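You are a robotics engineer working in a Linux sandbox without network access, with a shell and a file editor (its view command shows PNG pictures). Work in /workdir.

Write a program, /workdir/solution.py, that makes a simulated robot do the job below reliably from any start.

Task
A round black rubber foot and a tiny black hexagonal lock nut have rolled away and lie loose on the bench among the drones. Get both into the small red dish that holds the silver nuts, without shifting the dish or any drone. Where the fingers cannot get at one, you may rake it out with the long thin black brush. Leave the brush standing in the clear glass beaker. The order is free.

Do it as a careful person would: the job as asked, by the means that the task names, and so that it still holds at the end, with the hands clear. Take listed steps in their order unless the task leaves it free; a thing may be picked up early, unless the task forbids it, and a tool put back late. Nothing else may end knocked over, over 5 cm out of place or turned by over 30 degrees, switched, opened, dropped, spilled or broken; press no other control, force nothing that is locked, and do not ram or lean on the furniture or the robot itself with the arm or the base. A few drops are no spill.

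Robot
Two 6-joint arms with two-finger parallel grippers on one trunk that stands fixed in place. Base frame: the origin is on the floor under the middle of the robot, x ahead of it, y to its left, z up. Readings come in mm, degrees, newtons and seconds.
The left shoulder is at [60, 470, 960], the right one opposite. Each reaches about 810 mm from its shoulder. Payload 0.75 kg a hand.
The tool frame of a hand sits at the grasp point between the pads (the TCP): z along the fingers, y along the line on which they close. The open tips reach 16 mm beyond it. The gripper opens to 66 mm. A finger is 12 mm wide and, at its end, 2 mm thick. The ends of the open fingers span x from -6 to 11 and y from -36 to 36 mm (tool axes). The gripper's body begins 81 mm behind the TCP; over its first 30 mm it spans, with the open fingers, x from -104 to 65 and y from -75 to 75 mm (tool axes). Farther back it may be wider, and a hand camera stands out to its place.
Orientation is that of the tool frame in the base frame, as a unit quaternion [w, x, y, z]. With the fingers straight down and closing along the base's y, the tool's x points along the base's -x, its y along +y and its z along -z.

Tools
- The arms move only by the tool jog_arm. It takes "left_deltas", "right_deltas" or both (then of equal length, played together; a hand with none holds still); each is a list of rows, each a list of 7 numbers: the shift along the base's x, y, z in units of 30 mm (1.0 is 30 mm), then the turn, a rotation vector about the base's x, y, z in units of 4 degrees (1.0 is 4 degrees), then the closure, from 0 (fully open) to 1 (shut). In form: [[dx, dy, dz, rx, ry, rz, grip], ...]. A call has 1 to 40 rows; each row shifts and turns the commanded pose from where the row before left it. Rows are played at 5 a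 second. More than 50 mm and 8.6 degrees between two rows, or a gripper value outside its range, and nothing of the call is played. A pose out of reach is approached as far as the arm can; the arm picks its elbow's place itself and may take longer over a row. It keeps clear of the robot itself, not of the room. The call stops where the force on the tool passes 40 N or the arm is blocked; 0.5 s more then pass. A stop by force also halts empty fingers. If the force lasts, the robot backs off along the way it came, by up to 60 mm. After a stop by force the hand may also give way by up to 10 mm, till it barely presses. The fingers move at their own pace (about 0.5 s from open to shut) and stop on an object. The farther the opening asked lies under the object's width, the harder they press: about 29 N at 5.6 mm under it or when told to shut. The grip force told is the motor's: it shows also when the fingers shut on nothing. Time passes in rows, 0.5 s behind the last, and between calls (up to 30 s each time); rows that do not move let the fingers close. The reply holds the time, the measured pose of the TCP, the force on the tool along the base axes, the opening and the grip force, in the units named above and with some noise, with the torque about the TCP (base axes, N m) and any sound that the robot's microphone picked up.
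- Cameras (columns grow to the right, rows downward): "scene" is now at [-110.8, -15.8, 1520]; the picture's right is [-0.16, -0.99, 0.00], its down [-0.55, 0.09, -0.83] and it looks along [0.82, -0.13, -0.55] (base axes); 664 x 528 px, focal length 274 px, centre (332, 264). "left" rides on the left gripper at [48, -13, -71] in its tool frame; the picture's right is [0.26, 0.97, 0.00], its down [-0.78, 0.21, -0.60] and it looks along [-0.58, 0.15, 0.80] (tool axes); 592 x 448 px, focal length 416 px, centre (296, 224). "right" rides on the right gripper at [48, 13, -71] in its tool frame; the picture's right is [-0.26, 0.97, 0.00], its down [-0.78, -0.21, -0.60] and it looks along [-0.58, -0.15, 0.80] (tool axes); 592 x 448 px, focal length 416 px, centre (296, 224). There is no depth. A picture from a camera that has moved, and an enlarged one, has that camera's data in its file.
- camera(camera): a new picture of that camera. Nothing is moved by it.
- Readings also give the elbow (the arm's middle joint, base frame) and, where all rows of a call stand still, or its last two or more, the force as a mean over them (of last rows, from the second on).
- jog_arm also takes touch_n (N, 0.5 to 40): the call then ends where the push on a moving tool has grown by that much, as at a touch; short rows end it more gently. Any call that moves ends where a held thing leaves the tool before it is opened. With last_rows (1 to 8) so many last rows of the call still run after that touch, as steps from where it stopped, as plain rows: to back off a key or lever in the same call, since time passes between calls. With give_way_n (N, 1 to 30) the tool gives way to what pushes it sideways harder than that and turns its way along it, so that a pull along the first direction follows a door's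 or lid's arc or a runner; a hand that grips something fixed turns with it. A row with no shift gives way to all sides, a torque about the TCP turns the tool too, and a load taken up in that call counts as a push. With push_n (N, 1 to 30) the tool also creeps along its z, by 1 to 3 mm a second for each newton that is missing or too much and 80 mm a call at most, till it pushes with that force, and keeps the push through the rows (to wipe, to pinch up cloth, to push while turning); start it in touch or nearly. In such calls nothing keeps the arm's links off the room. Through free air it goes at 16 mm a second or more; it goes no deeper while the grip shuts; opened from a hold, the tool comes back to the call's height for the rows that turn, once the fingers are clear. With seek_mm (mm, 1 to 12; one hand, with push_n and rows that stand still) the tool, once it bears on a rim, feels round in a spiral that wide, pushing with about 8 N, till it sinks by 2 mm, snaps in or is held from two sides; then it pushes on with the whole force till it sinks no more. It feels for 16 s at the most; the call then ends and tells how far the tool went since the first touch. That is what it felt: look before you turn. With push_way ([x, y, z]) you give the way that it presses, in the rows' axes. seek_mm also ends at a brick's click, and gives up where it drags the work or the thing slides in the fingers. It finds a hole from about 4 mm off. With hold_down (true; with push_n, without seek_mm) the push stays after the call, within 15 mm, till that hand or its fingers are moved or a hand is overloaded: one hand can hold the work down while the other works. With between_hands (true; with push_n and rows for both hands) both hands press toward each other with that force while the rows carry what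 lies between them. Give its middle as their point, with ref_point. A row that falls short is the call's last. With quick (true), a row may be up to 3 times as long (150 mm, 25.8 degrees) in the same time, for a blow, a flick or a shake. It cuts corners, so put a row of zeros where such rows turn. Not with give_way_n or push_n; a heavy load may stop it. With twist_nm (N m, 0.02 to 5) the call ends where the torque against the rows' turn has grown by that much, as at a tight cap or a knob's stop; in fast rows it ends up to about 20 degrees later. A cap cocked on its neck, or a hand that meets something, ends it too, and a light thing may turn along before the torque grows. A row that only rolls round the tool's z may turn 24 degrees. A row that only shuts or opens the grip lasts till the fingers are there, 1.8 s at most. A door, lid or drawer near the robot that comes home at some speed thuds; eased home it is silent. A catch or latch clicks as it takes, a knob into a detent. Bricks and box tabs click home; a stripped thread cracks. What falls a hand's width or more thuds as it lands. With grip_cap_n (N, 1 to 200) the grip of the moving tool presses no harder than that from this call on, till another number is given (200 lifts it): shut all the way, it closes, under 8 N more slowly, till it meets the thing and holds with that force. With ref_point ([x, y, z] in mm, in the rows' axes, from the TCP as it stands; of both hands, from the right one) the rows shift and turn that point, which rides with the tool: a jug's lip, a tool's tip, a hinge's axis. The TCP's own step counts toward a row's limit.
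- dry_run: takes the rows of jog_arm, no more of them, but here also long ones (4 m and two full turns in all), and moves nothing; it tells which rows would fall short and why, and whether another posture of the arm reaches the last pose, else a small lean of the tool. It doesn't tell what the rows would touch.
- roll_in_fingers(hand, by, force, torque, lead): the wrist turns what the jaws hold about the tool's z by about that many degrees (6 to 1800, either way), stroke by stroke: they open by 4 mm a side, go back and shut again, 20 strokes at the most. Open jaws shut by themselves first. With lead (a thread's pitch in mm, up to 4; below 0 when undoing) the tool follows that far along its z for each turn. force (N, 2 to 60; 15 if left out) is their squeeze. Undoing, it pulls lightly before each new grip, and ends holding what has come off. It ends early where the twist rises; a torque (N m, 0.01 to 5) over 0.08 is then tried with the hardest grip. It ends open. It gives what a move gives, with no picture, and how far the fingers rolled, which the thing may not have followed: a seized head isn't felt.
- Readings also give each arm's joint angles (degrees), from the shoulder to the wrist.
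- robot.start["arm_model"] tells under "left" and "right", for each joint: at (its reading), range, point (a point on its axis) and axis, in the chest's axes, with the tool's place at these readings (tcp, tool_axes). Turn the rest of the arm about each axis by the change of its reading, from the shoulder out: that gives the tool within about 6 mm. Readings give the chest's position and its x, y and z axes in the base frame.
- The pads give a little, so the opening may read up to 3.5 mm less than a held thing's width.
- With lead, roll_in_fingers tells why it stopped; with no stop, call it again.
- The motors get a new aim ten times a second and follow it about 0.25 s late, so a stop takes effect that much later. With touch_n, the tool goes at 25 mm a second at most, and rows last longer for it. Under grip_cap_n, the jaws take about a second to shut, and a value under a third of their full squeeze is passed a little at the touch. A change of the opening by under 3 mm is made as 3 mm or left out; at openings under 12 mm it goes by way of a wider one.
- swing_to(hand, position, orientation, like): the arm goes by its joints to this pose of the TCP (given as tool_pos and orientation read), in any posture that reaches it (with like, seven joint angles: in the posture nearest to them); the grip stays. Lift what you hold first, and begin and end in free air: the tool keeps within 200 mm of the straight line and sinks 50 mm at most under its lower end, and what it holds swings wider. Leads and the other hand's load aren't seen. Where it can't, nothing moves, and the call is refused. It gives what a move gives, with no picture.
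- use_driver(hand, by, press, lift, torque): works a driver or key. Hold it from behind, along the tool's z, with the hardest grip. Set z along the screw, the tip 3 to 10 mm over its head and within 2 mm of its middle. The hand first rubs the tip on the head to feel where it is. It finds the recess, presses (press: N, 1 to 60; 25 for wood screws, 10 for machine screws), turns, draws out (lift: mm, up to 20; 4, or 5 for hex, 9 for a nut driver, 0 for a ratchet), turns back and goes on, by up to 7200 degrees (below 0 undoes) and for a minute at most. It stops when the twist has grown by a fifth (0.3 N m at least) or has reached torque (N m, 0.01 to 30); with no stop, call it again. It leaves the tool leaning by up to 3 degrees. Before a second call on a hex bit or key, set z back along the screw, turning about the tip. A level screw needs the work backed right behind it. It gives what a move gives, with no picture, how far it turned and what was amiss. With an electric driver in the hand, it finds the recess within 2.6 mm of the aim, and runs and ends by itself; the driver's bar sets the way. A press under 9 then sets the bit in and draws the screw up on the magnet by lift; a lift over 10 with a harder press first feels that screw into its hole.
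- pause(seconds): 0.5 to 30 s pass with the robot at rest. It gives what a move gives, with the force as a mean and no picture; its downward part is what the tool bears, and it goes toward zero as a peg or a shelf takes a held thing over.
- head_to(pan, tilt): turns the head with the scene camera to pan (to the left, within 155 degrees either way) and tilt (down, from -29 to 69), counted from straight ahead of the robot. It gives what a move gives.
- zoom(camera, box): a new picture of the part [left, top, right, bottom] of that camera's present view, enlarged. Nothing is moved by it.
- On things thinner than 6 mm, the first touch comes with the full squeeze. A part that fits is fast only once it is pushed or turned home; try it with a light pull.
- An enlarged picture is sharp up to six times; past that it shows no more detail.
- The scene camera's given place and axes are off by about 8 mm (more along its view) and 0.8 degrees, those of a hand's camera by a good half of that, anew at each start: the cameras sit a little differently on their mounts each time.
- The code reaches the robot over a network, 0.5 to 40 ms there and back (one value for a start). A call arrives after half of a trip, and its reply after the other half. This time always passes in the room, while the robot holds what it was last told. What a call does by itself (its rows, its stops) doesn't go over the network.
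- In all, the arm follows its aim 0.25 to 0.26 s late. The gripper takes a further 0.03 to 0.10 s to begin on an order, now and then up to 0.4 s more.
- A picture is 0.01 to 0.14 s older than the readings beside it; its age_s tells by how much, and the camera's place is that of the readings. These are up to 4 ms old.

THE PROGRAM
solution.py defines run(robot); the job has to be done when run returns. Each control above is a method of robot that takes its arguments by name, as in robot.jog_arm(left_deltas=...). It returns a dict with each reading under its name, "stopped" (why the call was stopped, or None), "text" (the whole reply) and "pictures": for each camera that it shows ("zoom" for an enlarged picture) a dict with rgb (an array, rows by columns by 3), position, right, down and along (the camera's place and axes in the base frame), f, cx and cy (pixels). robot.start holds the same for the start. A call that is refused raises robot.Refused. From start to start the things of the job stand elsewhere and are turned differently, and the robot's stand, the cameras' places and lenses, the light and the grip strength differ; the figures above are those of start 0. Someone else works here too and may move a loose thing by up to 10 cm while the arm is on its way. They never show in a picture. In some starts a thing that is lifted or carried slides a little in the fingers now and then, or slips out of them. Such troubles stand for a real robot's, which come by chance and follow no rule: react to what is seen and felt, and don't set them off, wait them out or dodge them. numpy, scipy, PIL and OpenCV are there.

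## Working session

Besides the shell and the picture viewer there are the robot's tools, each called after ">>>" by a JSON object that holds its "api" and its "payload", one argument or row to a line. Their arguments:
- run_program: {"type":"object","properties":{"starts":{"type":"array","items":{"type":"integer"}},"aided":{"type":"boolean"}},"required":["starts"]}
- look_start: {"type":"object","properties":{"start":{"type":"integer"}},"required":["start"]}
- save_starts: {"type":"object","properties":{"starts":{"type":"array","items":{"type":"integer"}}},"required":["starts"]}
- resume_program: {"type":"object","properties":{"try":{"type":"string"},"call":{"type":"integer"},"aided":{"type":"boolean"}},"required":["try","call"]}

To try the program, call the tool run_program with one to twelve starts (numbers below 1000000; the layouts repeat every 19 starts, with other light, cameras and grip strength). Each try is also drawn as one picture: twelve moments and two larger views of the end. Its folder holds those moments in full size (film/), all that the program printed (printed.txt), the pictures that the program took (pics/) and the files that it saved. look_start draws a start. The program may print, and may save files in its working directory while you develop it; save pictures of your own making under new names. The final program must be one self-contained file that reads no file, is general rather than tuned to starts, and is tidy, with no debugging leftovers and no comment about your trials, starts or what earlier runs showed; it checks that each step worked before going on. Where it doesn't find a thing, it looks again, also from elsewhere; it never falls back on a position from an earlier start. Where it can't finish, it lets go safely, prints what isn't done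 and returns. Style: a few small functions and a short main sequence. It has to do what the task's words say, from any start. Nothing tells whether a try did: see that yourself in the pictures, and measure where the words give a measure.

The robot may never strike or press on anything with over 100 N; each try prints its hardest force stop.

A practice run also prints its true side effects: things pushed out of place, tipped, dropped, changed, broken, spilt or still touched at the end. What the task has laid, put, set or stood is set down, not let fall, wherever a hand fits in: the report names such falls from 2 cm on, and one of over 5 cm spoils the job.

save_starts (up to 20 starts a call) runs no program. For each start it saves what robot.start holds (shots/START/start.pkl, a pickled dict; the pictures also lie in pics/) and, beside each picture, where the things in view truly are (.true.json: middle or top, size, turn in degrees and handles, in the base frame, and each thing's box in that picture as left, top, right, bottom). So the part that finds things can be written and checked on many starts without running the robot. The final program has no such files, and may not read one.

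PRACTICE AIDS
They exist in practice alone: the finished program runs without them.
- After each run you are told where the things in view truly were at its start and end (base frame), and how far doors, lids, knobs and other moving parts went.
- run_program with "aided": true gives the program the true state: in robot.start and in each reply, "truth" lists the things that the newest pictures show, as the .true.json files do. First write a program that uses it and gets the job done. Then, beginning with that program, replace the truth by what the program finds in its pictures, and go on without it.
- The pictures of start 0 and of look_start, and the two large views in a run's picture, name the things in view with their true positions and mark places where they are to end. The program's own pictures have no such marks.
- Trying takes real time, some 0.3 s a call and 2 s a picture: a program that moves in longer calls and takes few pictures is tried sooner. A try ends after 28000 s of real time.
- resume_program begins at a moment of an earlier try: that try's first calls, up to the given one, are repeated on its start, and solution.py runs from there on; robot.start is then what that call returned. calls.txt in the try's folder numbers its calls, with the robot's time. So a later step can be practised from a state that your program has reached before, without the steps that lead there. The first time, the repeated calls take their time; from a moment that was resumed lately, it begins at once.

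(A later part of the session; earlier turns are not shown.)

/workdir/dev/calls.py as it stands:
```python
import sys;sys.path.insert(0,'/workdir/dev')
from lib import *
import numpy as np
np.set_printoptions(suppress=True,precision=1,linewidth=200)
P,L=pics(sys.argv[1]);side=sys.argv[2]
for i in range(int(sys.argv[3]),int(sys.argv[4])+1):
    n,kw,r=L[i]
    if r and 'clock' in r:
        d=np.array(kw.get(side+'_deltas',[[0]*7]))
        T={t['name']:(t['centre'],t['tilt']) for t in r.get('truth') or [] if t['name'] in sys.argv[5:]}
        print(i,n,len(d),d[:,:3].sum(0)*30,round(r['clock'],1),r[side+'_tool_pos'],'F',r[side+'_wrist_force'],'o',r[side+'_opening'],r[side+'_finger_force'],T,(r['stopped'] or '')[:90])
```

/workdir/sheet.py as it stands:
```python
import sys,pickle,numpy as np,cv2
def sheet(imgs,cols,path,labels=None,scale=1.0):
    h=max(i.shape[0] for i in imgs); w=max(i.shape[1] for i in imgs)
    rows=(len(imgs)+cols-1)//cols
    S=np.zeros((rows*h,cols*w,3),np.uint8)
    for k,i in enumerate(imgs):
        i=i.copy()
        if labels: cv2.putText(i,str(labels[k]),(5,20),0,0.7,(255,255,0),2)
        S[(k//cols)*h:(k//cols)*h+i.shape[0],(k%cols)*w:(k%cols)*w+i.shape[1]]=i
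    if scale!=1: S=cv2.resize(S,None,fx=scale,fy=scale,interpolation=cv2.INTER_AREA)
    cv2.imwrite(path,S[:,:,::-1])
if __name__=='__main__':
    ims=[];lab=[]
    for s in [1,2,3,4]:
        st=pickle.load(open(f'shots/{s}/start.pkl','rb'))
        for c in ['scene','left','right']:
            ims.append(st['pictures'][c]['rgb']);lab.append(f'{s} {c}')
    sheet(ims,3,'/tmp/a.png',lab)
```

>>> {"api": "run_program", "payload": {
  "starts": [24,22,27,12,17,30,32,33],
  "aided": true
}}

```text
start 24: the program ran to its end; ended at 183 s after 149 calls; force stops 0; side effects: none; picture: runs/030_start24/film.png
truly, at the start (base frame, mm): rubber foot middle [383.0, -51.0, 911.0], turned -35.0 degrees; nut dish middle [494.0, 27.0, 911.0], turned -55.0 degrees; flux brush middle [397.0, 152.0, 906.0], turned -90.0 degrees; lab beaker middle [604.0, 274.0, 947.0], turned 91.0 degrees; cargo drone tracking ball middle [412.0, -509.0, 1109.0], turned 178.0 degrees; cargo drone tracking ball middle [411.0, -493.0, 1076.0], turned 178.0 degrees; screw-on propeller middle [373.0, -425.0, 1000.0], turned -90.0 degrees; cargo drone motor middle [379.0, -436.0, 987.0], turned to -0.0 degrees (shut 0.0, open 360.0); long-range drone motor middle [412.0, -418.0, 920.0], turned to 0.0 degrees (shut 0.0, open 360.0); cargo drone middle [489.0, -578.0, 1000.0], turned 178.0 degrees; screw-on propeller middle [360.0, -720.0, 1000.0], turned -90.0 degrees; cargo drone motor middle [370.0, -713.0, 987.0], turned to -0.0 degrees (shut 0.0, open 360.0); screw-on propeller middle [585.0, -432.0, 1000.0], turned -90.0 degrees; cargo drone motor middle [591.0, -443.0, 987.0], turned to -0.0 degrees (shut 0.0, open 360.0); spare nut middle [464.0, 41.0, 906.0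], turned -36.0 degrees; cargo drone tracking ball middle [617.0, -536.0, 1000.0], turned 178.0 degrees
truly, at the end (base frame, mm): rubber foot middle [491.0, 32.0, 913.0], turned -43.0 degrees; nut dish middle [494.0, 27.0, 911.0], turned -55.0 degrees; lock nut middle [511.0, 8.0, 906.0], turned 31.0 degrees; flux brush middle [609.0, 257.0, 977.0], turned 122.0 degrees; lab beaker middle [604.0, 274.0, 947.0], turned 91.0 degrees; cargo drone tracking ball middle [412.0, -509.0, 1109.0], turned 178.0 degrees; cargo drone tracking ball middle [411.0, -493.0, 1076.0], turned 178.0 degrees; screw-on propeller middle [373.0, -425.0, 1000.0], turned -90.0 degrees; cargo drone motor middle [379.0, -436.0, 987.0], turned to -0.0 degrees (shut 0.0, open 360.0); propeller nut middle [412.0, -418.0, 938.0], turned -90.0 degrees; long-range drone motor middle [412.0, -418.0, 920.0], turned to 0.0 degrees (shut 0.0, open 360.0); cargo drone middle [489.0, -578.0, 1000.0], turned 178.0 degrees; screw-on propeller middle [360.0, -720.0, 1000.0], turned -90.0 degrees; cargo drone motor middle [370.0, -713.0, 987.0], turned to -0.0 degrees (shut 0.0, open 360.0); screw-on propeller middle [585.0, -432.0, 1000.0], turned -90.0 degrees; cargo drone motor middle [591.0, -443.0, 987.0], turned to -0.0 degrees (shut 0.0, open 360.0)
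truly, parts that move: cargo drone motor turns from 0 (shut) to 360 (open) degrees: -0 at the start, -0 to -0 on the way, -0 at the end; long-range drone motor turns from 0 (shut) to 360 (open) degrees: 0 at the start, 0 to 0 on the way, 0 at the end; cargo drone motor turns from 0 (shut) to 360 (open) degrees: -0 at the start, -0 to -0 on the way, -0 at the end; cargo drone motor turns from 0 (shut) to 360 (open) degrees: -0 at the start, -0 to -0 on the way, -0 at the end; long-range drone motor turns from 0 (shut) to 360 (open) degrees: 0 at the start, 0 to 0 on the way, 0 at the end; cargo drone motor turns from 0 (shut) to 360 (open) degrees: -0 at the start, -0 to -0 on the way, -0 at the end; long-range drone motor turns from 0 (shut) to 360 (open) degrees: 0 at the start, 0 to 0 on the way, 0 at the end; long-range drone motor turns from 0 (shut) to 360 (open) degrees: 0 at the start, 0 to 0 on the way, 0 at the end
solution.py:980: RuntimeWarning: invalid value encountered in arccos
  def _hr(hand,rot,place): return hand.side,'tilt',round(np.degrees(np.arccos(-rot[2,2]))),'swing',round((heading_of(rot)-bearing(place-hand.shoulder)+180)%360-180),'elbow',round(hand.ik(place+10*UP,rot)[2])

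start 22: the program ran to its end; ended at 184 s after 153 calls; force stops 0; side effects: none; picture: runs/030_start22/film.png
truly, at the start (base frame, mm): rubber foot middle [320.0, 4.0, 911.0], turned 52.0 degrees; nut dish middle [449.0, 69.0, 911.0], turned -46.0 degrees; flux brush middle [347.0, 152.0, 906.0], turned -90.0 degrees; lab beaker middle [434.0, 396.0, 947.0], turned -10.0 degrees; cargo drone tracking ball middle [362.0, -509.0, 1109.0], turned 178.0 degrees; cargo drone tracking ball middle [361.0, -493.0, 1076.0], turned 178.0 degrees; screw-on propeller middle [323.0, -425.0, 1000.0], turned -90.0 degrees; cargo drone motor middle [329.0, -436.0, 987.0], turned to -0.0 degrees (shut 0.0, open 360.0); propeller nut middle [362.0, -418.0, 938.0], turned -90.0 degrees; cargo drone middle [439.0, -578.0, 1000.0], turned 178.0 degrees; long-range drone motor middle [362.0, -418.0, 920.0], turned to 0.0 degrees (shut 0.0, open 360.0); screw-on propeller middle [535.0, -432.0, 1000.0], turned -90.0 degrees; screw-on propeller middle [310.0, -720.0, 1000.0], turned -90.0 degrees; cargo drone motor middle [541.0, -443.0, 987.0], turned to -0.0 degrees (shut 0.0, open 360.0); cargo drone tracking ball middle [567.0, -536.0, 1000.0], turned 178.0 degrees; propeller nut middle [552.0, -436.0, 938.0], turned -90.0 degrees
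truly, at the end (base frame, mm): rubber foot middle [440.0, 80.0, 913.0], turned 55.0 degrees; nut dish middle [449.0, 70.0, 911.0], turned -46.0 degrees; lock nut middle [456.0, 61.0, 906.0], turned 40.0 degrees; flux brush middle [451.0, 377.0, 971.0], turned 127.0 degrees; lab beaker middle [435.0, 396.0, 947.0], turned -11.0 degrees; cargo drone tracking ball middle [362.0, -509.0, 1109.0], turned 178.0 degrees; cargo drone tracking ball middle [361.0, -493.0, 1076.0], turned 178.0 degrees; screw-on propeller middle [323.0, -425.0, 1000.0], turned -90.0 degrees; cargo drone motor middle [329.0, -436.0, 987.0], turned to -0.0 degrees (shut 0.0, open 360.0); long-range drone motor middle [362.0, -418.0, 920.0], turned to 0.0 degrees (shut 0.0, open 360.0); cargo drone middle [439.0, -578.0, 1000.0], turned 178.0 degrees; screw-on propeller middle [535.0, -432.0, 1000.0], turned -90.0 degrees; screw-on propeller middle [310.0, -720.0, 1000.0], turned -90.0 degrees; cargo drone motor middle [541.0, -443.0, 987.0], turned to -0.0 degrees (shut 0.0, open 360.0); cargo drone motor middle [320.0, -713.0, 987.0], turned to -0.0 degrees (shut 0.0, open 360.0); cargo drone tracking ball middle [567.0, -536.0, 1000.0], turned 178.0 degrees
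truly, parts that move: cargo drone motor turns from 0 (shut) to 360 (open) degrees: -0 at the start, -0 to -0 on the way, -0 at the end; long-range drone motor turns from 0 (shut) to 360 (open) degrees: 0 at the start, 0 to 0 on the way, 0 at the end; cargo drone motor turns from 0 (shut) to 360 (open) degrees: -0 at the start, -0 to -0 on the way, -0 at the end; cargo drone motor turns from 0 (shut) to 360 (open) degrees: -0 at the start, -0 to -0 on the way, -0 at the end; long-range drone motor turns from 0 (shut) to 360 (open) degrees: 0 at the start, 0 to 0 on the way, 0 at the end; cargo drone motor turns from 0 (shut) to 360 (open) degrees: -0 at the start, -0 to -0 on the way, -0 at the end; long-range drone motor turns from 0 (shut) to 360 (open) degrees: 0 at the start, 0 to 0 on the way, 0 at the end; long-range drone motor turns from 0 (shut) to 360 (open) degrees: 0 at the start, 0 to 0 on the way, 0 at the end

start 27: the program ran to its end; ended at 210 s after 179 calls; force stops 0; side effects: none; picture: runs/030_start27/film.png
truly, at the start (base frame, mm): rubber foot middle [462.0, -156.0, 911.0], turned -162.0 degrees; nut dish middle [506.0, -3.0, 911.0], turned 67.0 degrees; lock nut middle [410.0, -263.0, 904.0], turned -70.0 degrees; flux brush middle [397.0, 102.0, 906.0], turned -90.0 degrees; lab beaker middle [480.0, 129.0, 947.0], turned 83.0 degrees; propeller nut middle [441.0, -225.0, 938.0], turned -90.0 degrees; long-range drone motor middle [441.0, -225.0, 920.0], turned to 0.0 degrees (shut 0.0, open 360.0); spare nut middle [483.0, -17.0, 906.0], turned 82.0 degrees; spare nut middle [491.0, 4.0, 906.0], turned 116.0 degrees; spare nut middle [510.0, -36.0, 906.0], turned 86.0 degrees; spare nut middle [522.0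, -12.0, 906.0], turned 90.0 degrees; spare nut middle [526.0, 11.0, 906.0], turned 73.0 degrees; screw-on propeller middle [373.0, -475.0, 1000.0], turned -90.0 degrees; cargo drone motor middle [379.0, -486.0, 987.0], turned to -0.0 degrees (shut 0.0, open 360.0); long-range drone middle [534.0, -355.0, 945.0], turned -94.0 degrees; propeller middle [581.0, -191.0, 904.0], turned 157.0 degrees
truly, at the end (base frame, mm): rubber foot middle [506.0, -16.0, 913.0], turned -152.0 degrees; nut dish middle [506.0, -3.0, 911.0], turned 67.0 degrees; lock nut middle [512.0, 8.0, 906.0], turned -140.0 degrees; flux brush middle [475.0, 102.0, 985.0], turned 120.0 degrees; lab beaker middle [480.0, 129.0, 947.0], turned 83.0 degrees; cargo drone tracking ball middle [411.0, -559.0, 1109.0], turned 178.0 degrees; cargo drone tracking ball middle [411.0, -543.0, 1076.0], turned 178.0 degrees; screw-on propeller middle [373.0, -475.0, 1000.0], turned -90.0 degrees; cargo drone motor middle [379.0, -486.0, 987.0], turned to -0.0 degrees (shut 0.0, open 360.0); propeller nut middle [411.0, -468.0, 938.0], turned -90.0 degrees; long-range drone motor middle [411.0, -468.0, 920.0], turned to 0.0 degrees (shut 0.0, open 360.0); cargo drone middle [489.0, -628.0, 1000.0], turned 178.0 degrees; propeller nut middle [441.0, -225.0, 938.0], turned -90.0 degrees; screw-on propeller middle [585.0, -482.0, 1000.0], turned -90.0 degrees; long-range drone motor middle [441.0, -225.0, 920.0], turned to 0.0 degrees (shut 0.0, open 360.0); cargo drone motor middle [591.0, -493.0, 987.0], turned to -0.0 degrees (shut 0.0, open 360.0)
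truly, parts that move: long-range drone motor turns from 0 (shut) to 360 (open) degrees: 0 at the start, 0 to 0 on the way, 0 at the end; cargo drone motor turns from 0 (shut) to 360 (open) degrees: -0 at the start, -0 to -0 on the way, -0 at the end; cargo drone motor turns from 0 (shut) to 360 (open) degrees: -0 at the start, -0 to -0 on the way, -0 at the end; long-range drone motor turns from 0 (shut) to 360 (open) degrees: 0 at the start, 0 to 0 on the way, 0 at the end; cargo drone motor turns from 0 (shut) to 360 (open) degrees: -0 at the start, -0 to -0 on the way, -0 at the end; long-range drone motor turns from 0 (shut) to 360 (open) degrees: 0 at the start, 0 to 0 on the way, 0 at the end; cargo drone motor turns from 0 (shut) to 360 (open) degrees: -0 at the start, -0 to -0 on the way, -0 at the end; long-range drone motor turns from 0 (shut) to 360 (open) degrees: 0 at the start, 0 to 0 on the way, 0 at the end

start 12: the program ran to its end; ended at 176 s after 146 calls; force stops 0; side effects: none; picture: runs/030_start12/film.png
truly, at the start (base frame, mm): rubber foot middle [335.0, -207.0, 911.0], turned 145.0 degrees; nut dish middle [444.0, -12.0, 911.0], turned -164.0 degrees; lock nut middle [360.0, -313.0, 904.0], turned -70.0 degrees; flux brush middle [347.0, 52.0, 906.0], turned -90.0 degrees; lab beaker middle [442.0, 179.0, 947.0], turned -58.0 degrees; propeller nut middle [391.0, -275.0, 938.0], turned -90.0 degrees; long-range drone motor middle [391.0, -275.0, 920.0], turned to 0.0 degrees (shut 0.0, open 360.0); calibration key middle [605.0, 563.0, 945.0], slid to -0.0 (shut 0.0, open 2.0); propeller middle [532.0, -241.0, 904.0], turned 157.0 degrees; pitch stick middle [653.0, 571.0, 969.0], turned to 0.0 degrees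 (shut 0.0, open 24.0); scout drone motor middle [695.0, 359.0, 1059.0], turned to -0.0 degrees (shut 0.0, open 360.0); long-range drone middle [485.0, -405.0, 945.0], turned -94.0 degrees; propeller nut middle [590.0, -286.0, 938.0], turned -90.0 degrees; roll gimbal middle [653.0, 571.0, 936.0], turned to -0.0 degrees (shut 0.0, open 24.0); throttle stick middle [640.0, 659.0, 966.0], turned to -24.0 degrees (shut -24.0, open 24.0); long-range drone motor middle [590.0, -286.0, 920.0], turned to 0.0 degrees (shut 0.0, open 360.0)
truly, at the end (base frame, mm): rubber foot middle [453.0, -6.0, 913.0], turned 166.0 degrees; nut dish middle [444.0, -12.0, 911.0], turned -164.0 degrees; lock nut middle [431.0, -15.0, 906.0], turned 53.0 degrees; flux brush middle [447.0, 154.0, 971.0], turned 106.0 degrees; lab beaker middle [442.0, 178.0, 947.0], turned -58.0 degrees; cargo drone tracking ball middle [362.0, -609.0, 1109.0], turned 178.0 degrees; cargo drone tracking ball middle [361.0, -593.0, 1076.0], turned 178.0 degrees; screw-on propeller middle [323.0, -525.0, 1000.0], turned -90.0 degrees; cargo drone motor middle [329.0, -536.0, 987.0], turned to -0.0 degrees (shut 0.0, open 360.0); propeller nut middle [362.0, -518.0, 938.0], turned -90.0 degrees; long-range drone motor middle [362.0, -518.0, 920.0], turned to 0.0 degrees (shut 0.0, open 360.0); propeller nut middle [391.0, -275.0, 938.0], turned -90.0 degrees; long-range drone motor middle [391.0, -275.0, 920.0], turned to 0.0 degrees (shut 0.0, open 360.0); screw-on propeller middle [535.0, -532.0, 1000.0], turned -90.0 degrees; long-range drone middle [485.0, -405.0, 945.0], turned -94.0 degrees; cargo drone motor middle [541.0, -543.0, 987.0], turned to -0.0 degrees (shut 0.0, open 360.0)
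truly, parts that move: long-range drone motor turns from 0 (shut) to 360 (open) degrees: 0 at the start, 0 to 0 on the way, 0 at the end; calibration key slides from 0 (shut) to 2 (open) mm: -0 at the start, -0 to -0 on the way, -0 at the end; pitch stick turns from 0 (shut) to 24 (open) degrees: 0 at the start, 0 to 0 on the way, 0 at the end; scout drone motor turns from 0 (shut) to 360 (open) degrees: -0 at the start, -0 to -0 on the way, -0 at the end; roll gimbal turns from 0 (shut) to 24 (open) degrees: -0 at the start, -0 to -0 on the way, -0 at the end; throttle stick turns from -24 (shut) to 24 (open) degrees: -24 at the start, -24 to -24 on the way, -24 at the end; long-range drone motor turns from 0 (shut) to 360 (open) degrees: 0 at the start, 0 to 0 on the way, 0 at the end; cargo drone motor turns from 0 (shut) to 360 (open) degrees: -0 at the start, -0 to -0 on the way, -0 at the end

start 17: the program ran to its end; ended at 242 s after 200 calls; force stops 0; side effects: none; picture: runs/030_start17/film.png
truly, at the start (base frame, mm): rubber foot middle [324.0, -52.0, 911.0], turned 154.0 degrees; nut dish middle [447.0, 22.0, 911.0], turned 159.0 degrees; flux brush middle [347.0, 102.0, 906.0], turned -90.0 degrees; lab beaker middle [398.0, 318.0, 947.0], turned -74.0 degrees; cargo drone tracking ball middle [361.0, -543.0, 1076.0], turned 178.0 degrees; screw-on propeller middle [323.0, -475.0, 1000.0], turned -90.0 degrees; cargo drone motor middle [329.0, -486.0, 987.0], turned to -0.0 degrees (shut 0.0, open 360.0); propeller nut middle [362.0, -468.0, 938.0], turned -90.0 degrees; long-range drone motor middle [362.0, -468.0, 920.0], turned to 0.0 degrees (shut 0.0, open 360.0); cargo drone middle [439.0, -628.0, 1000.0],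 turned 178.0 degrees; screw-on propeller middle [535.0, -482.0, 1000.0], turned -90.0 degrees; cargo drone motor middle [541.0, -493.0, 987.0], turned to -0.0 degrees (shut 0.0, open 360.0); long-range drone middle [485.0, -355.0, 945.0], turned -94.0 degrees; cargo drone tracking ball middle [567.0, -586.0, 1000.0], turned 178.0 degrees; propeller nut middle [552.0, -486.0, 938.0], turned -90.0 degrees; spare nut middle [432.0, 41.0, 906.0], turned 165.0 degrees
truly, at the end (base frame, mm): rubber foot middle [460.0, 20.0, 913.0], turned 167.0 degrees; nut dish middle [444.0, 23.0, 911.0], turned 159.0 degrees; lock nut middle [423.0, 29.0, 906.0], turned -119.0 degrees; flux brush middle [410.0, 293.0, 973.0], turned 141.0 degrees; lab beaker middle [397.0, 318.0, 947.0], turned -74.0 degrees; cargo drone tracking ball middle [362.0, -559.0, 1109.0], turned 178.0 degrees; cargo drone tracking ball middle [361.0, -543.0, 1076.0], turned 178.0 degrees; screw-on propeller middle [323.0, -475.0, 1000.0], turned -90.0 degrees; cargo drone motor middle [329.0, -486.0, 987.0], turned to -0.0 degrees (shut 0.0, open 360.0); propeller nut middle [362.0, -468.0, 938.0], turned -90.0 degrees; long-range drone motor middle [362.0, -468.0, 920.0], turned to 0.0 degrees (shut 0.0, open 360.0); cargo drone middle [439.0, -628.0, 1000.0], turned 178.0 degrees; screw-on propeller middle [535.0, -482.0, 1000.0], turned -90.0 degrees; cargo drone motor middle [541.0, -493.0, 987.0], turned to -0.0 degrees (shut 0.0, open 360.0); propeller nut middle [391.0, -225.0, 938.0], turned -90.0 degrees; long-range drone middle [485.0, -355.0, 945.0], turned -94.0 degrees
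truly, parts that move: cargo drone motor turns from 0 (shut) to 360 (open) degrees: -0 at the start, -0 to -0 on the way, -0 at the end; long-range drone motor turns from 0 (shut) to 360 (open) degrees: 0 at the start, 0 to 0 on the way, 0 at the end; cargo drone motor turns from 0 (shut) to 360 (open) degrees: -0 at the start, -0 to -0 on the way, -0 at the end; long-range drone motor turns from 0 (shut) to 360 (open) degrees: 0 at the start, 0 to 0 on the way, 0 at the end; long-range drone motor turns from 0 (shut) to 360 (open) degrees: 0 at the start, 0 to 0 on the way, 0 at the end; long-range drone motor turns from 0 (shut) to 360 (open) degrees: 0 at the start, 0 to 0 on the way, 0 at the end; cargo drone motor turns from 0 (shut) to 360 (open) degrees: -0 at the start, -0 to -0 on the way, -0 at the end; long-range drone motor turns from 0 (shut) to 360 (open) degrees: 0 at the start, 0 to 0 on the way, 0 at the end

start 30: the program ran to its end; ended at 184 s after 152 calls; force stops 0; side effects: none; picture: runs/030_start30/film.png
truly, at the start (base frame, mm): rubber foot middle [487.0, -222.0, 911.0], turned 115.0 degrees; nut dish middle [558.0, -79.0, 911.0], turned 19.0 degrees; lock nut middle [460.0, -313.0, 904.0], turned -70.0 degrees; flux brush middle [447.0, 52.0, 906.0], turned -90.0 degrees; lab beaker middle [614.0, 229.0, 947.0], turned -164.0 degrees; propeller nut middle [491.0, -275.0, 938.0], turned -90.0 degrees; long-range drone motor middle [491.0, -275.0, 920.0], turned to 0.0 degrees (shut 0.0, open 360.0); spare nut middle [537.0, -104.0, 906.0], turned 38.0 degrees; spare nut middle [532.0, -72.0, 906.0], turned 35.0 degrees; spare nut middle [553.0, -63.0, 906.0], turned 68.0 degrees; spare nut middle [562.0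, -97.0, 906.0], turned 43.0 degrees; spare nut middle [576.0, -58.0, 906.0], turned 55.0 degrees; spare nut middle [582.0, -84.0, 906.0], turned 26.0 degrees
truly, at the end (base frame, mm): rubber foot middle [554.0, -82.0, 913.0], turned -158.0 degrees; nut dish middle [558.0, -79.0, 911.0], turned 19.0 degrees; lock nut middle [571.0, -73.0, 906.0], turned 40.0 degrees; flux brush middle [625.0, 209.0, 971.0], turned 118.0 degrees; lab beaker middle [614.0, 229.0, 947.0], turned -164.0 degrees; cargo drone tracking ball middle [461.0, -609.0, 1109.0], turned 178.0 degrees; cargo drone tracking ball middle [461.0, -593.0, 1076.0], turned 178.0 degrees; screw-on propeller middle [423.0, -525.0, 1000.0], turned -90.0 degrees; cargo drone motor middle [429.0, -536.0, 987.0], turned to -0.0 degrees (shut 0.0, open 360.0); propeller nut middle [461.0, -518.0, 938.0], turned -90.0 degrees; long-range drone motor middle [461.0, -518.0, 920.0], turned to 0.0 degrees (shut 0.0, open 360.0); propeller nut middle [491.0, -275.0, 938.0], turned -90.0 degrees; long-range drone motor middle [491.0, -275.0, 920.0], turned to 0.0 degrees (shut 0.0, open 360.0); long-range drone middle [584.0, -405.0, 945.0], turned -94.0 degrees; cargo drone middle [539.0, -678.0, 1000.0], turned 178.0 degrees
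truly, parts that move: long-range drone motor turns from 0 (shut) to 360 (open) degrees: 0 at the start, 0 to 0 on the way, 0 at the end; cargo drone motor turns from 0 (shut) to 360 (open) degrees: -0 at the start, -0 to -0 on the way, -0 at the end; long-range drone motor turns from 0 (shut) to 360 (open) degrees: 0 at the start, 0 to 0 on the way, 0 at the end; long-range drone motor turns from 0 (shut) to 360 (open) degrees: 0 at the start, 0 to 0 on the way, 0 at the end; long-range drone motor turns from 0 (shut) to 360 (open) degrees: 0 at the start, 0 to 0 on the way, 0 at the end; scout drone motor turns from 0 (shut) to 360 (open) degrees: -0 at the start, -0 to -0 on the way, -0 at the end; scout drone motor turns from 0 (shut) to 360 (open) degrees: -0 at the start, -0 to -0 on the way, -0 at the end; scout drone motor turns from 0 (shut) to 360 (open) degrees: -0 at the start, -0 to -0 on the way, -0 at the end

start 32: the program ran to its end; ended at 122 s after 99 calls; force stops 0; side effects: none; picture: runs/030_start32/film.png
truly, at the start (base frame, mm): rubber foot middle [326.0, -104.0, 911.0], turned 49.0 degrees; nut dish middle [460.0, 38.0, 911.0], turned -8.0 degrees; flux brush middle [347.0, 152.0, 906.0], turned -90.0 degrees; lab beaker middle [512.0, 404.0, 947.0], turned -37.0 degrees; cargo drone tracking ball middle [362.0, -509.0, 1109.0], turned 178.0 degrees; cargo drone tracking ball middle [361.0, -493.0, 1076.0], turned 178.0 degrees; screw-on propeller middle [323.0, -425.0, 1000.0], turned -90.0 degrees; cargo drone motor middle [329.0, -436.0, 987.0], turned to -0.0 degrees (shut 0.0, open 360.0); propeller nut middle [362.0, -418.0, 938.0], turned -90.0 degrees; cargo drone middle [439.0, -578.0, 1000.0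], turned 178.0 degrees; long-range drone motor middle [362.0, -418.0, 920.0], turned to 0.0 degrees (shut 0.0, open 360.0); screw-on propeller middle [535.0, -432.0, 1000.0], turned -90.0 degrees; screw-on propeller middle [310.0, -720.0, 1000.0], turned -90.0 degrees; cargo drone motor middle [541.0, -443.0, 987.0], turned to -0.0 degrees (shut 0.0, open 360.0); cargo drone motor middle [320.0, -713.0, 987.0], turned to -0.0 degrees (shut 0.0, open 360.0); cargo drone tracking ball middle [567.0, -536.0, 1000.0], turned 178.0 degrees
truly, at the end (base frame, mm): rubber foot middle [449.0, 37.0, 913.0], turned 18.0 degrees; nut dish middle [460.0, 38.0, 911.0], turned -8.0 degrees; lock nut middle [360.0, -213.0, 904.0], turned -70.0 degrees; flux brush middle [528.0, 385.0, 971.0], turned 133.0 degrees; lab beaker middle [512.0, 404.0, 947.0], turned -37.0 degrees; cargo drone tracking ball middle [362.0, -509.0, 1109.0], turned 178.0 degrees; cargo drone tracking ball middle [361.0, -493.0, 1076.0], turned 178.0 degrees; screw-on propeller middle [323.0, -425.0, 1000.0], turned -90.0 degrees; cargo drone motor middle [329.0, -436.0, 987.0], turned to -0.0 degrees (shut 0.0, open 360.0); propeller nut middle [362.0, -418.0, 938.0], turned -90.0 degrees; long-range drone motor middle [362.0, -418.0, 920.0], turned to 0.0 degrees (shut 0.0, open 360.0); cargo drone middle [439.0, -578.0, 1000.0], turned 178.0 degrees; screw-on propeller middle [535.0, -432.0, 1000.0], turned -90.0 degrees; screw-on propeller middle [310.0, -720.0, 1000.0], turned -90.0 degrees; cargo drone motor middle [541.0, -443.0, 987.0], turned to -0.0 degrees (shut 0.0, open 360.0); cargo drone motor middle [320.0, -713.0, 987.0], turned to -0.0 degrees (shut 0.0, open 360.0)
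truly, parts that move: cargo drone motor turns from 0 (shut) to 360 (open) degrees: -0 at the start, -0 to -0 on the way, -0 at the end; long-range drone motor turns from 0 (shut) to 360 (open) degrees: 0 at the start, 0 to 0 on the way, 0 at the end; cargo drone motor turns from 0 (shut) to 360 (open) degrees: -0 at the start, -0 to -0 on the way, -0 at the end; cargo drone motor turns from 0 (shut) to 360 (open) degrees: -0 at the start, -0 to -0 on the way, -0 at the end; cargo drone motor turns from 0 (shut) to 360 (open) degrees: -0 at the start, -0 to -0 on the way, -0 at the end; scout drone motor turns from 0 (shut) to 360 (open) degrees: -0 at the start, -0 to -0 on the way, -0 at the end; scout drone motor turns from 0 (shut) to 360 (open) degrees: -0 at the start, -0 to -0 on the way, -0 at the end; scout drone motor turns from 0 (shut) to 360 (open) degrees: -0 at the start, -0 to -0 on the way, -0 at the end

start 33: the program ran to its end; ended at 197 s after 165 calls; force stops 0; side effects: none; picture: runs/030_start33/film.png
truly, at the start (base frame, mm): rubber foot middle [375.0, -159.0, 911.0], turned -148.0 degrees; nut dish middle [462.0, -17.0, 911.0], turned 26.0 degrees; lock nut middle [360.0, -313.0, 904.0], turned -70.0 degrees; flux brush middle [347.0, 52.0, 906.0], turned -90.0 degrees; lab beaker middle [419.0, 290.0, 947.0], turned 156.0 degrees; propeller nut middle [391.0, -275.0, 938.0], turned -90.0 degrees; long-range drone motor middle [391.0, -275.0, 920.0], turned to 0.0 degrees (shut 0.0, open 360.0); spare nut middle [444.0, -45.0, 906.0], turned 46.0 degrees; spare nut middle [469.0, -34.0, 906.0], turned 50.0 degrees; spare nut middle [486.0, -19.0, 906.0], turned 33.0 degrees; calibration key middle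 [605.0, 563.0, 945.0], slid to -0.0 (shut 0.0, open 2.0); propeller middle [532.0, -241.0, 904.0], turned 157.0 degrees; pitch stick middle [653.0, 571.0, 969.0], turned to 0.0 degrees (shut 0.0, open 24.0); scout drone motor middle [695.0, 359.0, 1059.0], turned to -0.0 degrees (shut 0.0, open 360.0); roll gimbal middle [653.0, 571.0, 936.0], turned to -0.0 degrees (shut 0.0, open 24.0); long-range drone middle [485.0, -405.0, 945.0], turned -94.0 degrees
truly, at the end (base frame, mm): rubber foot middle [453.0, -29.0, 913.0], turned -149.0 degrees; nut dish middle [463.0, -20.0, 911.0], turned 27.0 degrees; lock nut middle [465.0, 1.0, 906.0], turned 16.0 degrees; flux brush middle [421.0, 265.0, 985.0], turned 120.0 degrees; lab beaker middle [419.0, 290.0, 947.0], turned 156.0 degrees; cargo drone tracking ball middle [362.0, -609.0, 1109.0], turned 178.0 degrees; cargo drone tracking ball middle [361.0, -593.0, 1076.0], turned 178.0 degrees; screw-on propeller middle [323.0, -525.0, 1000.0], turned -90.0 degrees; cargo drone motor middle [329.0, -536.0, 987.0], turned to -0.0 degrees (shut 0.0, open 360.0); propeller nut middle [362.0, -518.0, 938.0], turned -90.0 degrees; long-range drone motor middle [362.0, -518.0, 920.0], turned to 0.0 degrees (shut 0.0, open 360.0); propeller nut middle [391.0, -275.0, 938.0], turned -90.0 degrees; long-range drone motor middle [391.0, -275.0, 920.0], turned to 0.0 degrees (shut 0.0, open 360.0); long-range drone middle [485.0, -405.0, 945.0], turned -94.0 degrees; screw-on propeller middle [535.0, -532.0, 1000.0], turned -90.0 degrees; cargo drone motor middle [541.0, -543.0, 987.0], turned to -0.0 degrees (shut 0.0, open 360.0)
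truly, parts that move: long-range drone motor turns from 0 (shut) to 360 (open) degrees: 0 at the start, 0 to 0 on the way, 0 at the end; calibration key slides from 0 (shut) to 2 (open) mm: -0 at the start, -0 to -0 on the way, -0 at the end; pitch stick turns from 0 (shut) to 24 (open) degrees: 0 at the start, 0 to 0 on the way, 0 at the end; scout drone motor turns from 0 (shut) to 360 (open) degrees: -0 at the start, -0 to -0 on the way, -0 at the end; roll gimbal turns from 0 (shut) to 24 (open) degrees: -0 at the start, -0 to -0 on the way, -0 at the end; long-range drone motor turns from 0 (shut) to 360 (open) degrees: 0 at the start, 0 to 0 on the way, 0 at the end; cargo drone motor turns from 0 (shut) to 360 (open) degrees: -0 at the start, -0 to -0 on the way, -0 at the end; long-range drone motor turns from 0 (shut) to 360 (open) degrees: 0 at the start, 0 to 0 on the way, 0 at the end
```

```bash
cd /workdir; grep -v "mount\|track" runs/030_start32/dev.txt | cut -c1-220; for s in 17 33; do echo == $s; grep -v "mount\|track" runs/030_start$s/dev.txt | cut -c1-220; done
```

```text
[10 7] contents l(-16,-14) s(0,18) s(21,-16) s(-22,12) s(-2,-18) s(26,16) s(-26,-14)
[10 7] bench scene beaker [532. 418. 995.] dish (([477.5,  45.7]), 315) sights [[[377.0, -207.0]], [[343.0, -99.0]], [[354.0, 208.0]]] placed ['s', 'l']
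[10 7] plan rubber foot 10.0 left tilt 30 swing 0 elbow 61
[13 14] locate rubber foot [-23.6   9.6   0. ] ('true', [326.0, -104.0, 911.0], 0, ([ -6.3,  14.9, -11. ]))
[27 30] touch 898.0 [-2.2, 4.3, 5.3] 
[33 36] centred 898.0 [ 1.2 -1.2  0.8]
[36 41] lifted rubber foot 21.2 base [ 6.4 -0.  22.3] shift [-11.8   6.3  -2. ]
[36 41] spot [9. 0. 0.] -5.2 left tilt 30 swing -50 elbow 61
[38 45] dish [ -6.9 -10.4  11.3] twist [-0.3  1.5  0.9] seen 181 ('true', [460.0, 38.0, 911.0], 0, ([-1.2,  3.7, -1.7]))
[40 46] dish [ 0.9  0.7 -1.8] twist [-0.2  1.8  1.2] seen 206 ('true', [460.0, 38.0, 911.0], 0, ([ 0.1,  4.9, -4.1]))
[45 52] letting go rubber foot 21.2 ('err', ([2.6, 3.7]), 'z', 905.0, 'tilt', 4, 'dish', [460.0, 38.0])
[47 55] left rubber foot ('err', ([1.8, 2.5]), 'z', 902.0, 'tilt', 0, 'dish', [460.0, 38.0])
[55 62] contents r(9,2) s(21,-16) s(-26,-15) s(-22,12) s(1,19) s(-2,-18) s(26,16)
[55 62] bench scene beaker [532. 419. 995.] dish (([477.5,  45.8]), 318) sights [[[377.0, -207.0]], [], [[355.0, 208.0]]] placed ['s', 'l', 'r']
[55 62] plan brush 1.0 left tilt 30 swing -49 elbow 119 inward -26
[58 68] locate brush [-22.3 -18.7   0. ] ('true', [347.0, 152.0, 906.0], 90, ([-14.7,  37.1,  -6. ]))
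[67 79] touch 906.0 [-1.1, 3.6, 7.3] 
[71 84] centred 906.0 [ 1.5 -0.6 -0.3]
[73 89] lifted brush 5.9 base [22.5 -0.   8.3] shift [-12.  -10.8   6. ]
[76 97] end [ 535.6  426.7 1028.9] expected [ 532.6  419.7 1018.3] ('brush-beaker', ([  2.,  -6., 161.]), [1025.0, 1191.0], 'tilt', 87, 'beaker', [512.0, 404.0, 947.0], 0)
[78 98] end [ 532.4  420.  1022. ] expected [ 532.3  419.9 1021.7] ('brush-beaker', ([ -3., -14., 155.]), [1019.0, 1184.0], 'tilt', 87, 'beaker', [512.0, 404.0, 947.0], 0)
[88 109] touch 1008.6 [0.0, 1.6, 3.3] ('brush-beaker', ([ -5., -20.,  38.]), [903.0, 1068.0], 'tilt', 87, 'beaker', [512.0, 404.0, 947.0], 0)
[89 111] letting go brush 5.9 ('brush-beaker', ([ 14., -27.,  36.]), [903.0, 1067.0], 'tilt', 87, 'beaker', [513.0, 403.0, 949.0], 2)
[91 114] released ('brush-beaker', ([ 16., -19.,  24.]), [894.0, 1048.0], 'tilt', 58, 'beaker', [512.0, 404.0, 947.0], 0)
[99 122] contents r(9,2) s(21,-16) s(-22,12) s(-26,-15) s(0,18) s(-2,-18) s(25,16)
[99 122] bench scene beaker [532. 419. 995.] dish (([477.5,  45.7]), 321) sights [[[377.0, -207.0]], [], []] placed ['l', 'r', 's']
All done.
== 17
[10 7] contents s(-29,-17) s(-23,15) s(0,17) s(-2,-19) s(20,-13) s(23,14)
[10 7] bench scene beaker [404. 313. 995.] dish (([459.9,  21.9]), 306) sights [[[378.0, -263.0]], [[339.0, -53.0]], [[350.0, 148.0]]] placed ['s']
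[10 7] plan lock nut 16.8 right tilt 0 swing -80 elbow 107
[13 13] locate lock nut [-21.4   0.    0. ] ('true', [360.0, -263.0, 904.0], 0, ([-3.5, -0.5, -4. ]))
[24 26] touch 900.4 [-0.8, -0.4, 7.6] 
[30 31] centred 900.4 [-0.  -1.2 -0.1]
[33 40] lifted lock nut 10.2 base [ 2.6  0.  16. ] shift [-18.8   0.2   0.4]
[33 40] spot [19.  1.  0.] -3.1 right tilt 26 swing 5 elbow 55
Trouble: stopped in row 13 (right hand): the held thing left the tool; the commanded pose is now the measured one
[34 44] letting go lock nut 0.0 ('err', ([-19.2, 208.9]), 'z', 899.0, 'tilt', 98, 'dish', [447.0, 22.0])
[43 51] contents s(-2,-19) s(0,17) s(-29,-17) s(-23,15) s(21,-12) s(24,13)
[43 51] bench scene beaker [404. 313. 995.] dish (([459.9,  22. ]), 306) sights [[], [[339.0, -53.0]], [[350.0, 148.0]]] placed ['s']
[46 55] contents s(0,17) s(-2,-19) s(21,-13) s(23,13) s(-22,15) s(-29,-17)
[46 55] bench right beaker [404. 313. 995.] dish (([459.9,  22. ]), 306) sights [[[367.0, -180.0]], [[339.0, -53.0], [320.0, -57.0]], [[350.0, 148.0]]] placed ['s']
[48 60] plan lock nut 7.8 right tilt 10 swing -90 elbow 96
[51 66] locate lock nut [3.  2.1 0. ] ('true', [372.0, -174.0, 904.0], 98, ([-2.4, -3.5, -4. ]))
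Trouble: the lock nut is no longer before the fingers
[61 75] contents s(-29,-17) s(-23,15) s(0,17) s(-3,-19) s(20,-13) s(23,13)
[61 75] bench scene beaker [404. 313. 995.] dish (([459.9,  22. ]), 303) sights [[[455.0, -203.0]], [[339.0, -53.0]], [[350.0, 148.0]]] placed ['s']
[61 75] plan lock nut 5.1 right tilt 0 swing 30 elbow 80
[64 81] locate lock nut [-21.2  -0.    0. ] ('true', [437.0, -202.0, 904.0], 98, ([-3.1, -1.3, -4. ]))
[76 94] touch 900.5 [3.6, 1.7, 10.7] 
[83 100] centred 900.5 [ 0.2  0.5 -0.9]
[86 106] lifted lock nut 7.5 base [ 3.2  0.  17.1] shift [-18.4   0.5   0.5]
[86 106] spot [21.  0.  0.] -3.4 right tilt 26 swing 10 elbow 54
[88 109] dish [ 3.  -4.5 -2.8] twist [-1.4  1.2 -1.7] seen 235 ('true', [447.0, 22.0, 911.0], 0, ([ -2.5,  -4. , -13.3]))
[90 110] dish [ 0.5 -2.9 -2.8] twist [-1.1  1.2 -1.9] seen 226 ('true', [447.0, 22.0, 911.0], 0, ([ -1.6,  -3.3, -13.7]))
[95 116] letting go lock nut 7.5 ('err', ([2.3, 3.6]), 'z', 901.0, 'tilt', 89, 'dish', [447.0, 22.0])
[97 120] left lock nut ('err', ([0.8, 1.9]), 'z', 901.0, 'tilt', 98, 'dish', [444.0, 23.0])
[105 126] contents l(23,3) s(-3,-19) s(20,-12) s(-1,17) s(-30,-17) s(-24,15) s(22,13)
[105 126] bench scene beaker [404. 313. 995.] dish (([457.2,  23.4]), 308) sights [[], [[339.0, -53.0]], [[350.0, 148.0]]] placed ['l', 's']
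[105 126] plan rubber foot 6.7 left tilt 20 swing 0 elbow 64
[108 133] locate rubber foot [-14.3  -8.3   0. ] ('true', [324.0, -52.0, 911.0], 0, ([  0.4,  -8.9, -11. ]))
[121 148] touch 900.2 [-3.0, 6.8, 6.3] 
[128 154] centred 900.2 [2.5 0.7 0.2]
[131 159] lifted rubber foot 20.9 base [ 4.4  0.  27.2] shift [-18.2  -4.8   0.2]
[131 159] spot [-15.  -3.   0.] -7.0 left tilt 20 swing 0 elbow 62
[133 162] dish [ 4.7 -0.6 -0.1] twist [-0.3 -0.5 -2.8] seen 141 ('true', [444.0, 23.0, 911.0], 0, ([ -0.3,  -5. , -10.9]))
[135 163] dish [-1.8 -1.2  0.3] twist [ 0.1 -1.5 -2.8] seen 139 ('true', [444.0, 23.0, 911.0], 0, ([ -0.8,  -4.4, -11.1]))
[139 168] letting go rubber foot 20.9 ('err', ([-1. ,  0.1]), 'z', 904.0, 'tilt', 0, 'dish', [444.0, 23.0])
[141 171] left rubber foot ('err', ([-1. ,  0.1]), 'z', 902.0, 'tilt', 0, 'dish', [444.0, 23.0])
[149 178] contents r(-18,-3) l(23,3) l(-18,14) s(-3,-19) s(-1,17) s(20,-12) s(22,14)
[149 178] bench scene beaker [404. 313. 995.] dish (([457.2,  23.4]), 308) sights [[], [], [[350.0, 148.0]]] placed ['s', 'l', 'r']
[149 178] plan brush 1.5 left tilt 25 swing -42 elbow 109 inward -35
[152 183] locate brush [-8.4 -3.8  0. ] ('true', [347.0, 102.0, 906.0], 90, ([-5. , 42.2, -6. ]))
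[164 197] touch 900.5 [-2.3, 3.6, 8.4] 
[168 201] centred 900.5 [ 0.8 -0.5  0.9]
[170 206] lifted brush 6.0 base [22.3 -0.   8.6] shift [-8.6 -4.2  0.5]
[173 214] end [ 409.2  302.9 1015.7] expected [ 404.6  314.1 1017.7] ('brush-beaker', ([ -1., -20., 154.]), [1018.0, 1183.0], 'tilt', 93, 'beaker', [398.0, 318.0, 947.0], 0)
[175 215] end [ 402.4  313.2 1023.4] expected [ 402.8  313.5 1024. ] ('brush-beaker', ([-10.,  -9., 162.]), [1026.0, 1192.0], 'tilt', 93, 'beaker', [398.0, 318.0, 947.0], 0)
[189 230] touch 1005.8 [0.4, -0.6, 0.8] ('brush-beaker', ([-2., -8., 39.]), [904.0, 1069.0], 'tilt', 92, 'beaker', [398.0, 318.0, 947.0], 0)
[190 232] letting go brush 6.0 ('brush-beaker', ([ 11., -18.,  39.]), [904.0, 1068.0], 'tilt', 93, 'beaker', [398.0, 318.0, 947.0], 0)
[192 235] released ('brush-beaker', ([ 13., -25.,  26.]), [895.0, 1051.0], 'tilt', 62, 'beaker', [397.0, 318.0, 947.0], 0)
[200 242] contents r(-18,-4) l(23,2) l(-19,14) s(-4,-19) s(-1,17) s(20,-12) s(22,14)
[200 242] bench scene beaker [404. 313. 995.] dish (([457.1,  23.3]), 302) sights [[], [], [[556.0, 348.0]]] placed ['s', 'l', 'r']
All done.
== 33
[10 7] contents s(-1,-19) s(21,-13) s(1,16) s(25,13) s(-22,15) s(-27,-17)
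[10 7] bench scene beaker [401. 283. 995.] dish (([450.5, -17.1]), 275) sights [[[354.0, -310.0]], [[369.0, -159.0]], [[329.0, 98.0]]] placed ['s']
[10 7] plan lock nut 15.1 right tilt 0 swing -80 elbow 117
[13 13] locate lock nut [10.8 -3.8  0. ] ('true', [360.0, -313.0, 904.0], 0, ([ 4.5, -0.5, -4. ]))
[25 27] touch 899.4 [2.5, 1.6, 10.2] 
[31 32] centred 899.4 [ 0.3 -0.7  0. ]
[34 39] lifted lock nut 9.8 base [ 2.7 -0.  16.4] shift [ 6.5 -2.8 -0.6]
[34 39] spot [13. 15.  0.] -2.5 right tilt 25 swing -25 elbow 66
[36 44] dish [4.1 6.6 1.3] twist [-0.6 -1.4  1.2] seen 217 ('true', [462.0, -17.0, 911.0], 0, ([ -0.9,   3.7, -10.3]))
[38 45] dish [1.1 0.1 1.2] twist [-0.7 -1.3  1.4] seen 202 ('true', [462.0, -17.0, 911.0], 0, ([ -1.4,   3.3, -10.4]))
[42 50] letting go lock nut 9.8 ('err', ([-3.3,  0.3]), 'z', 902.0, 'tilt', 25, 'dish', [462.0, -17.0])
[44 54] left lock nut ('err', ([-1.7,  2.8]), 'z', 902.0, 'tilt', 0, 'dish', [463.0, -20.0])
[52 60] contents l(10,19) s(21,-12) s(-21,16) s(-1,-19) s(24,14) s(-27,-17) s(-1,16)
[52 60] bench scene beaker [401. 283. 995.] dish (([451.5, -19.8]), 286) sights [[], [[368.0, -158.0]], [[329.0, 98.0]]] placed ['s', 'l']
[52 60] plan rubber foot 6.6 right tilt 15 swing 0 elbow 105
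[55 65] locate rubber foot [9. 1. 0.] ('true', [375.0, -159.0, 911.0], 0, ([  2.2,   1.9, -11. ]))
[67 79] touch 900.3 [-1.6, -1.6, 9.1] 
[74 86] centred 900.3 [-0.7  0.2  0.6]
[77 92] lifted rubber foot 21.0 base [ 5.3  0.  22.8] shift [ 6.5 -0.1  0.3]
[77 92] spot [-12.  -2.   0.] -2.2 right tilt 15 swing -5 elbow 54
[79 94] dish [3.9 2.2 0. ] twist [ 0.  -1.1  1.7] seen 239 ('true', [463.0, -20.0, 911.0], 0, ([ -1.1,   2.3, -10.7]))
[81 96] dish [-0.6  1.4  0.1] twist [ 0.1 -1.1  2. ] seen 240 ('true', [463.0, -20.0, 911.0], 0, ([ -1.8,   2.1, -11.5]))
[85 101] letting go rubber foot 21.0 ('err', ([-1. , -1.5]), 'z', 904.0, 'tilt', 0, 'dish', [463.0, -20.0])
[87 104] left rubber foot ('err', ([-1. , -1.5]), 'z', 902.0, 'tilt', 0, 'dish', [463.0, -20.0])
[95 110] contents r(-10,-6) l(9,18) s(25,14) s(-22,16) s(-28,-16) s(22,-12) s(-3,17)
[95 110] bench scene beaker [401. 283. 995.] dish (([451.5, -19.9]), 289) sights [[], [], [[329.0, 98.0]]] placed ['s', 'l', 'r']
[95 110] plan brush 1.5 left tilt 25 swing -36 elbow 105 inward -39
[98 116] locate brush [15.4 -2.4  0. ] ('true', [347.0, 52.0, 906.0], 90, ([-2.5, 43.6, -6. ]))
Trouble: the brush is no longer before the fingers
[108 125] contents r(-10,-6) l(9,18) s(25,14) s(-22,16) s(-28,-16) s(22,-12) s(-3,17)
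[108 125] bench scene beaker [401. 283. 995.] dish (([451.5, -19.9]), 289) sights [[], [], [[320.0, 42.0]]] placed ['s', 'l', 'r']
[108 125] plan brush 1.0 left tilt 30 swing -32 elbow 99 inward -49
[111 131] locate brush [15.5 -4.5  0. ] ('true', [337.0, -6.0, 906.0], 90, ([-1.3, 43.1, -6. ]))
[122 144] touch 902.1 [-3.6, 6.3, 6.8] 
[132 154] centred 902.1 [-0.5  0.1  1. ]
[134 159] lifted brush 5.8 base [23.5 -0.   6.5] shift [12.1 -5.2  2.1]
[137 166] end [ 407.3  273.2 1019.7] expected [ 402.1  284.6 1020.5] ('brush-beaker', ([ -9., -20., 157.]), [1022.0, 1187.0], 'tilt', 88, 'beaker', [419.0, 290.0, 947.0], 0)
[139 167] end [ 399.3  281.4 1023. ] expected [ 399.1  281.8 1023.1] ('brush-beaker', ([-17., -12., 161.]), [1026.0, 1190.0], 'tilt', 88, 'beaker', [419.0, 290.0, 947.0], 0)
[154 183] touch 1003.5 [0.0, -0.1, 1.7] ('brush-beaker', ([ -9., -10.,  39.]), [903.0, 1068.0], 'tilt', 88, 'beaker', [419.0, 290.0, 947.0], 0)
[155 186] letting go brush 5.8 ('brush-beaker', ([  2., -24.,  38.]), [903.0, 1067.0], 'tilt', 89, 'beaker', [419.0, 290.0, 947.0], 0)
[157 190] released ('brush-beaker', ([  2., -25.,  38.]), [903.0, 1067.0], 'tilt', 88, 'beaker', [419.0, 290.0, 947.0], 0)
[165 196] contents r(-10,-6) l(8,18) s(24,14) s(-22,16) s(-27,-17) s(22,-13) s(-3,16)
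[165 196] bench scene beaker [401. 283. 995.] dish (([451.4, -19.8]), 291) sights [[], [], []] placed ['s', 'l', 'r']
All done.
```

```bash
cd /workdir; python dev/calls.py runs/030_start33/ right 38 45 'lock nut' 'nut dish'; python dev/calls.py runs/030_start17/ right 90 98 'lock nut' 'nut dish'; cat dev/lib.py dev/show.py; ls runs/030_start32/pics | head -20
```

```text
import pickle,glob,json,sys
sys.path.insert(0,'/workdir')
from sheet import sheet
def load(*names):
    g={}
    exec(''.join(open(f'/workdir/dev/{n}.py').read() for n in names),g)
    return g
def masks(v):
    import numpy as np
    im=v.rgb.clip(0,255).astype('uint8').copy()
    im[v.black]=(0,0,255);im[v.red]=(255,0,0);im[~v.black&~v.red&~v.bare]=(0,255,0)
    return im
def pics(run,kinds=('camera','zoom')):
    L=pickle.load(open(glob.glob(f'/workdir/runs/{run}*log.pkl' if run.endswith('/') else f'/workdir/runs/{run}*/log.pkl')[0],'rb'))
    return {i:list(r['pictures'].values())[0] for i,(n,*_,r) in enumerate(L) if n in kinds},L
import sys;sys.path.insert(0,'/workdir/dev')
from lib import *
globals().update(load('m_head','m_see'))
P,L=pics(sys.argv[1]);ks=[int(k) for k in sys.argv[3:]];mode=sys.argv[2]
ims=[P[k]['rgb'] for k in ks] if 'r' in mode else []
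if 'm' in mode: ims+=[masks(View(P[k])) for k in ks]
sheet(ims,min(len(ks),4 if len(ks)!=6 else 3),'/tmp/a.png',ks*2,0.8)
000_left.json
000_left.png
000_right.json
000_right.png
000_scene.json
000_scene.png
007_scene.json
007_scene.png
008_zoom.json
008_zoom.png
009_zoom.json
009_zoom.png
010_zoom.json
010_zoom.png
011_zoom.json
011_zoom.png
015_left.json
015_left.png
017_left.json
017_left.pngTraceback (most recent call last):
  File "/workdir/dev/calls.py", line 5, in <module>
    P,L=pics(sys.argv[1]);side=sys.argv[2]
        ~~~~^^^^^^^^^^^^^
  File "/workdir/dev/lib.py", line 14, in pics
    L=pickle.load(open(glob.glob(f'/workdir/runs/{run}*log.pkl' if run.endswith('/') else f'/workdir/runs/{run}*/log.pkl')[0],'rb'))
                       ~~~~~~~~~~~~~~~~~~~~~~~~~~~~~~~~~~~~~~~~~~~~~~~~~~~~~~~~~~~~~~~~~~~~~~~~~~~~~~~~~~~~~~~~~~~~~~~~~~~^^^
IndexError: list index out of range
Traceback (most recent call last):
  File "/workdir/dev/calls.py", line 5, in <module>
    P,L=pics(sys.argv[1]);side=sys.argv[2]
        ~~~~^^^^^^^^^^^^^
  File "/workdir/dev/lib.py", line 14, in pics
    L=pickle.load(open(glob.glob(f'/workdir/runs/{run}*log.pkl' if run.endswith('/') else f'/workdir/runs/{run}*/log.pkl')[0],'rb'))
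                       ~~~~~~~~~~~~~~~~~~~~~~~~~~~~~~~~~~~~~~~~~~~~~~~~~~~~~~~~~~~~~~~~~~~~~~~~~~~~~~~~~~~~~~~~~~~~~~~~~~~^^^
IndexError: list index out of range
```

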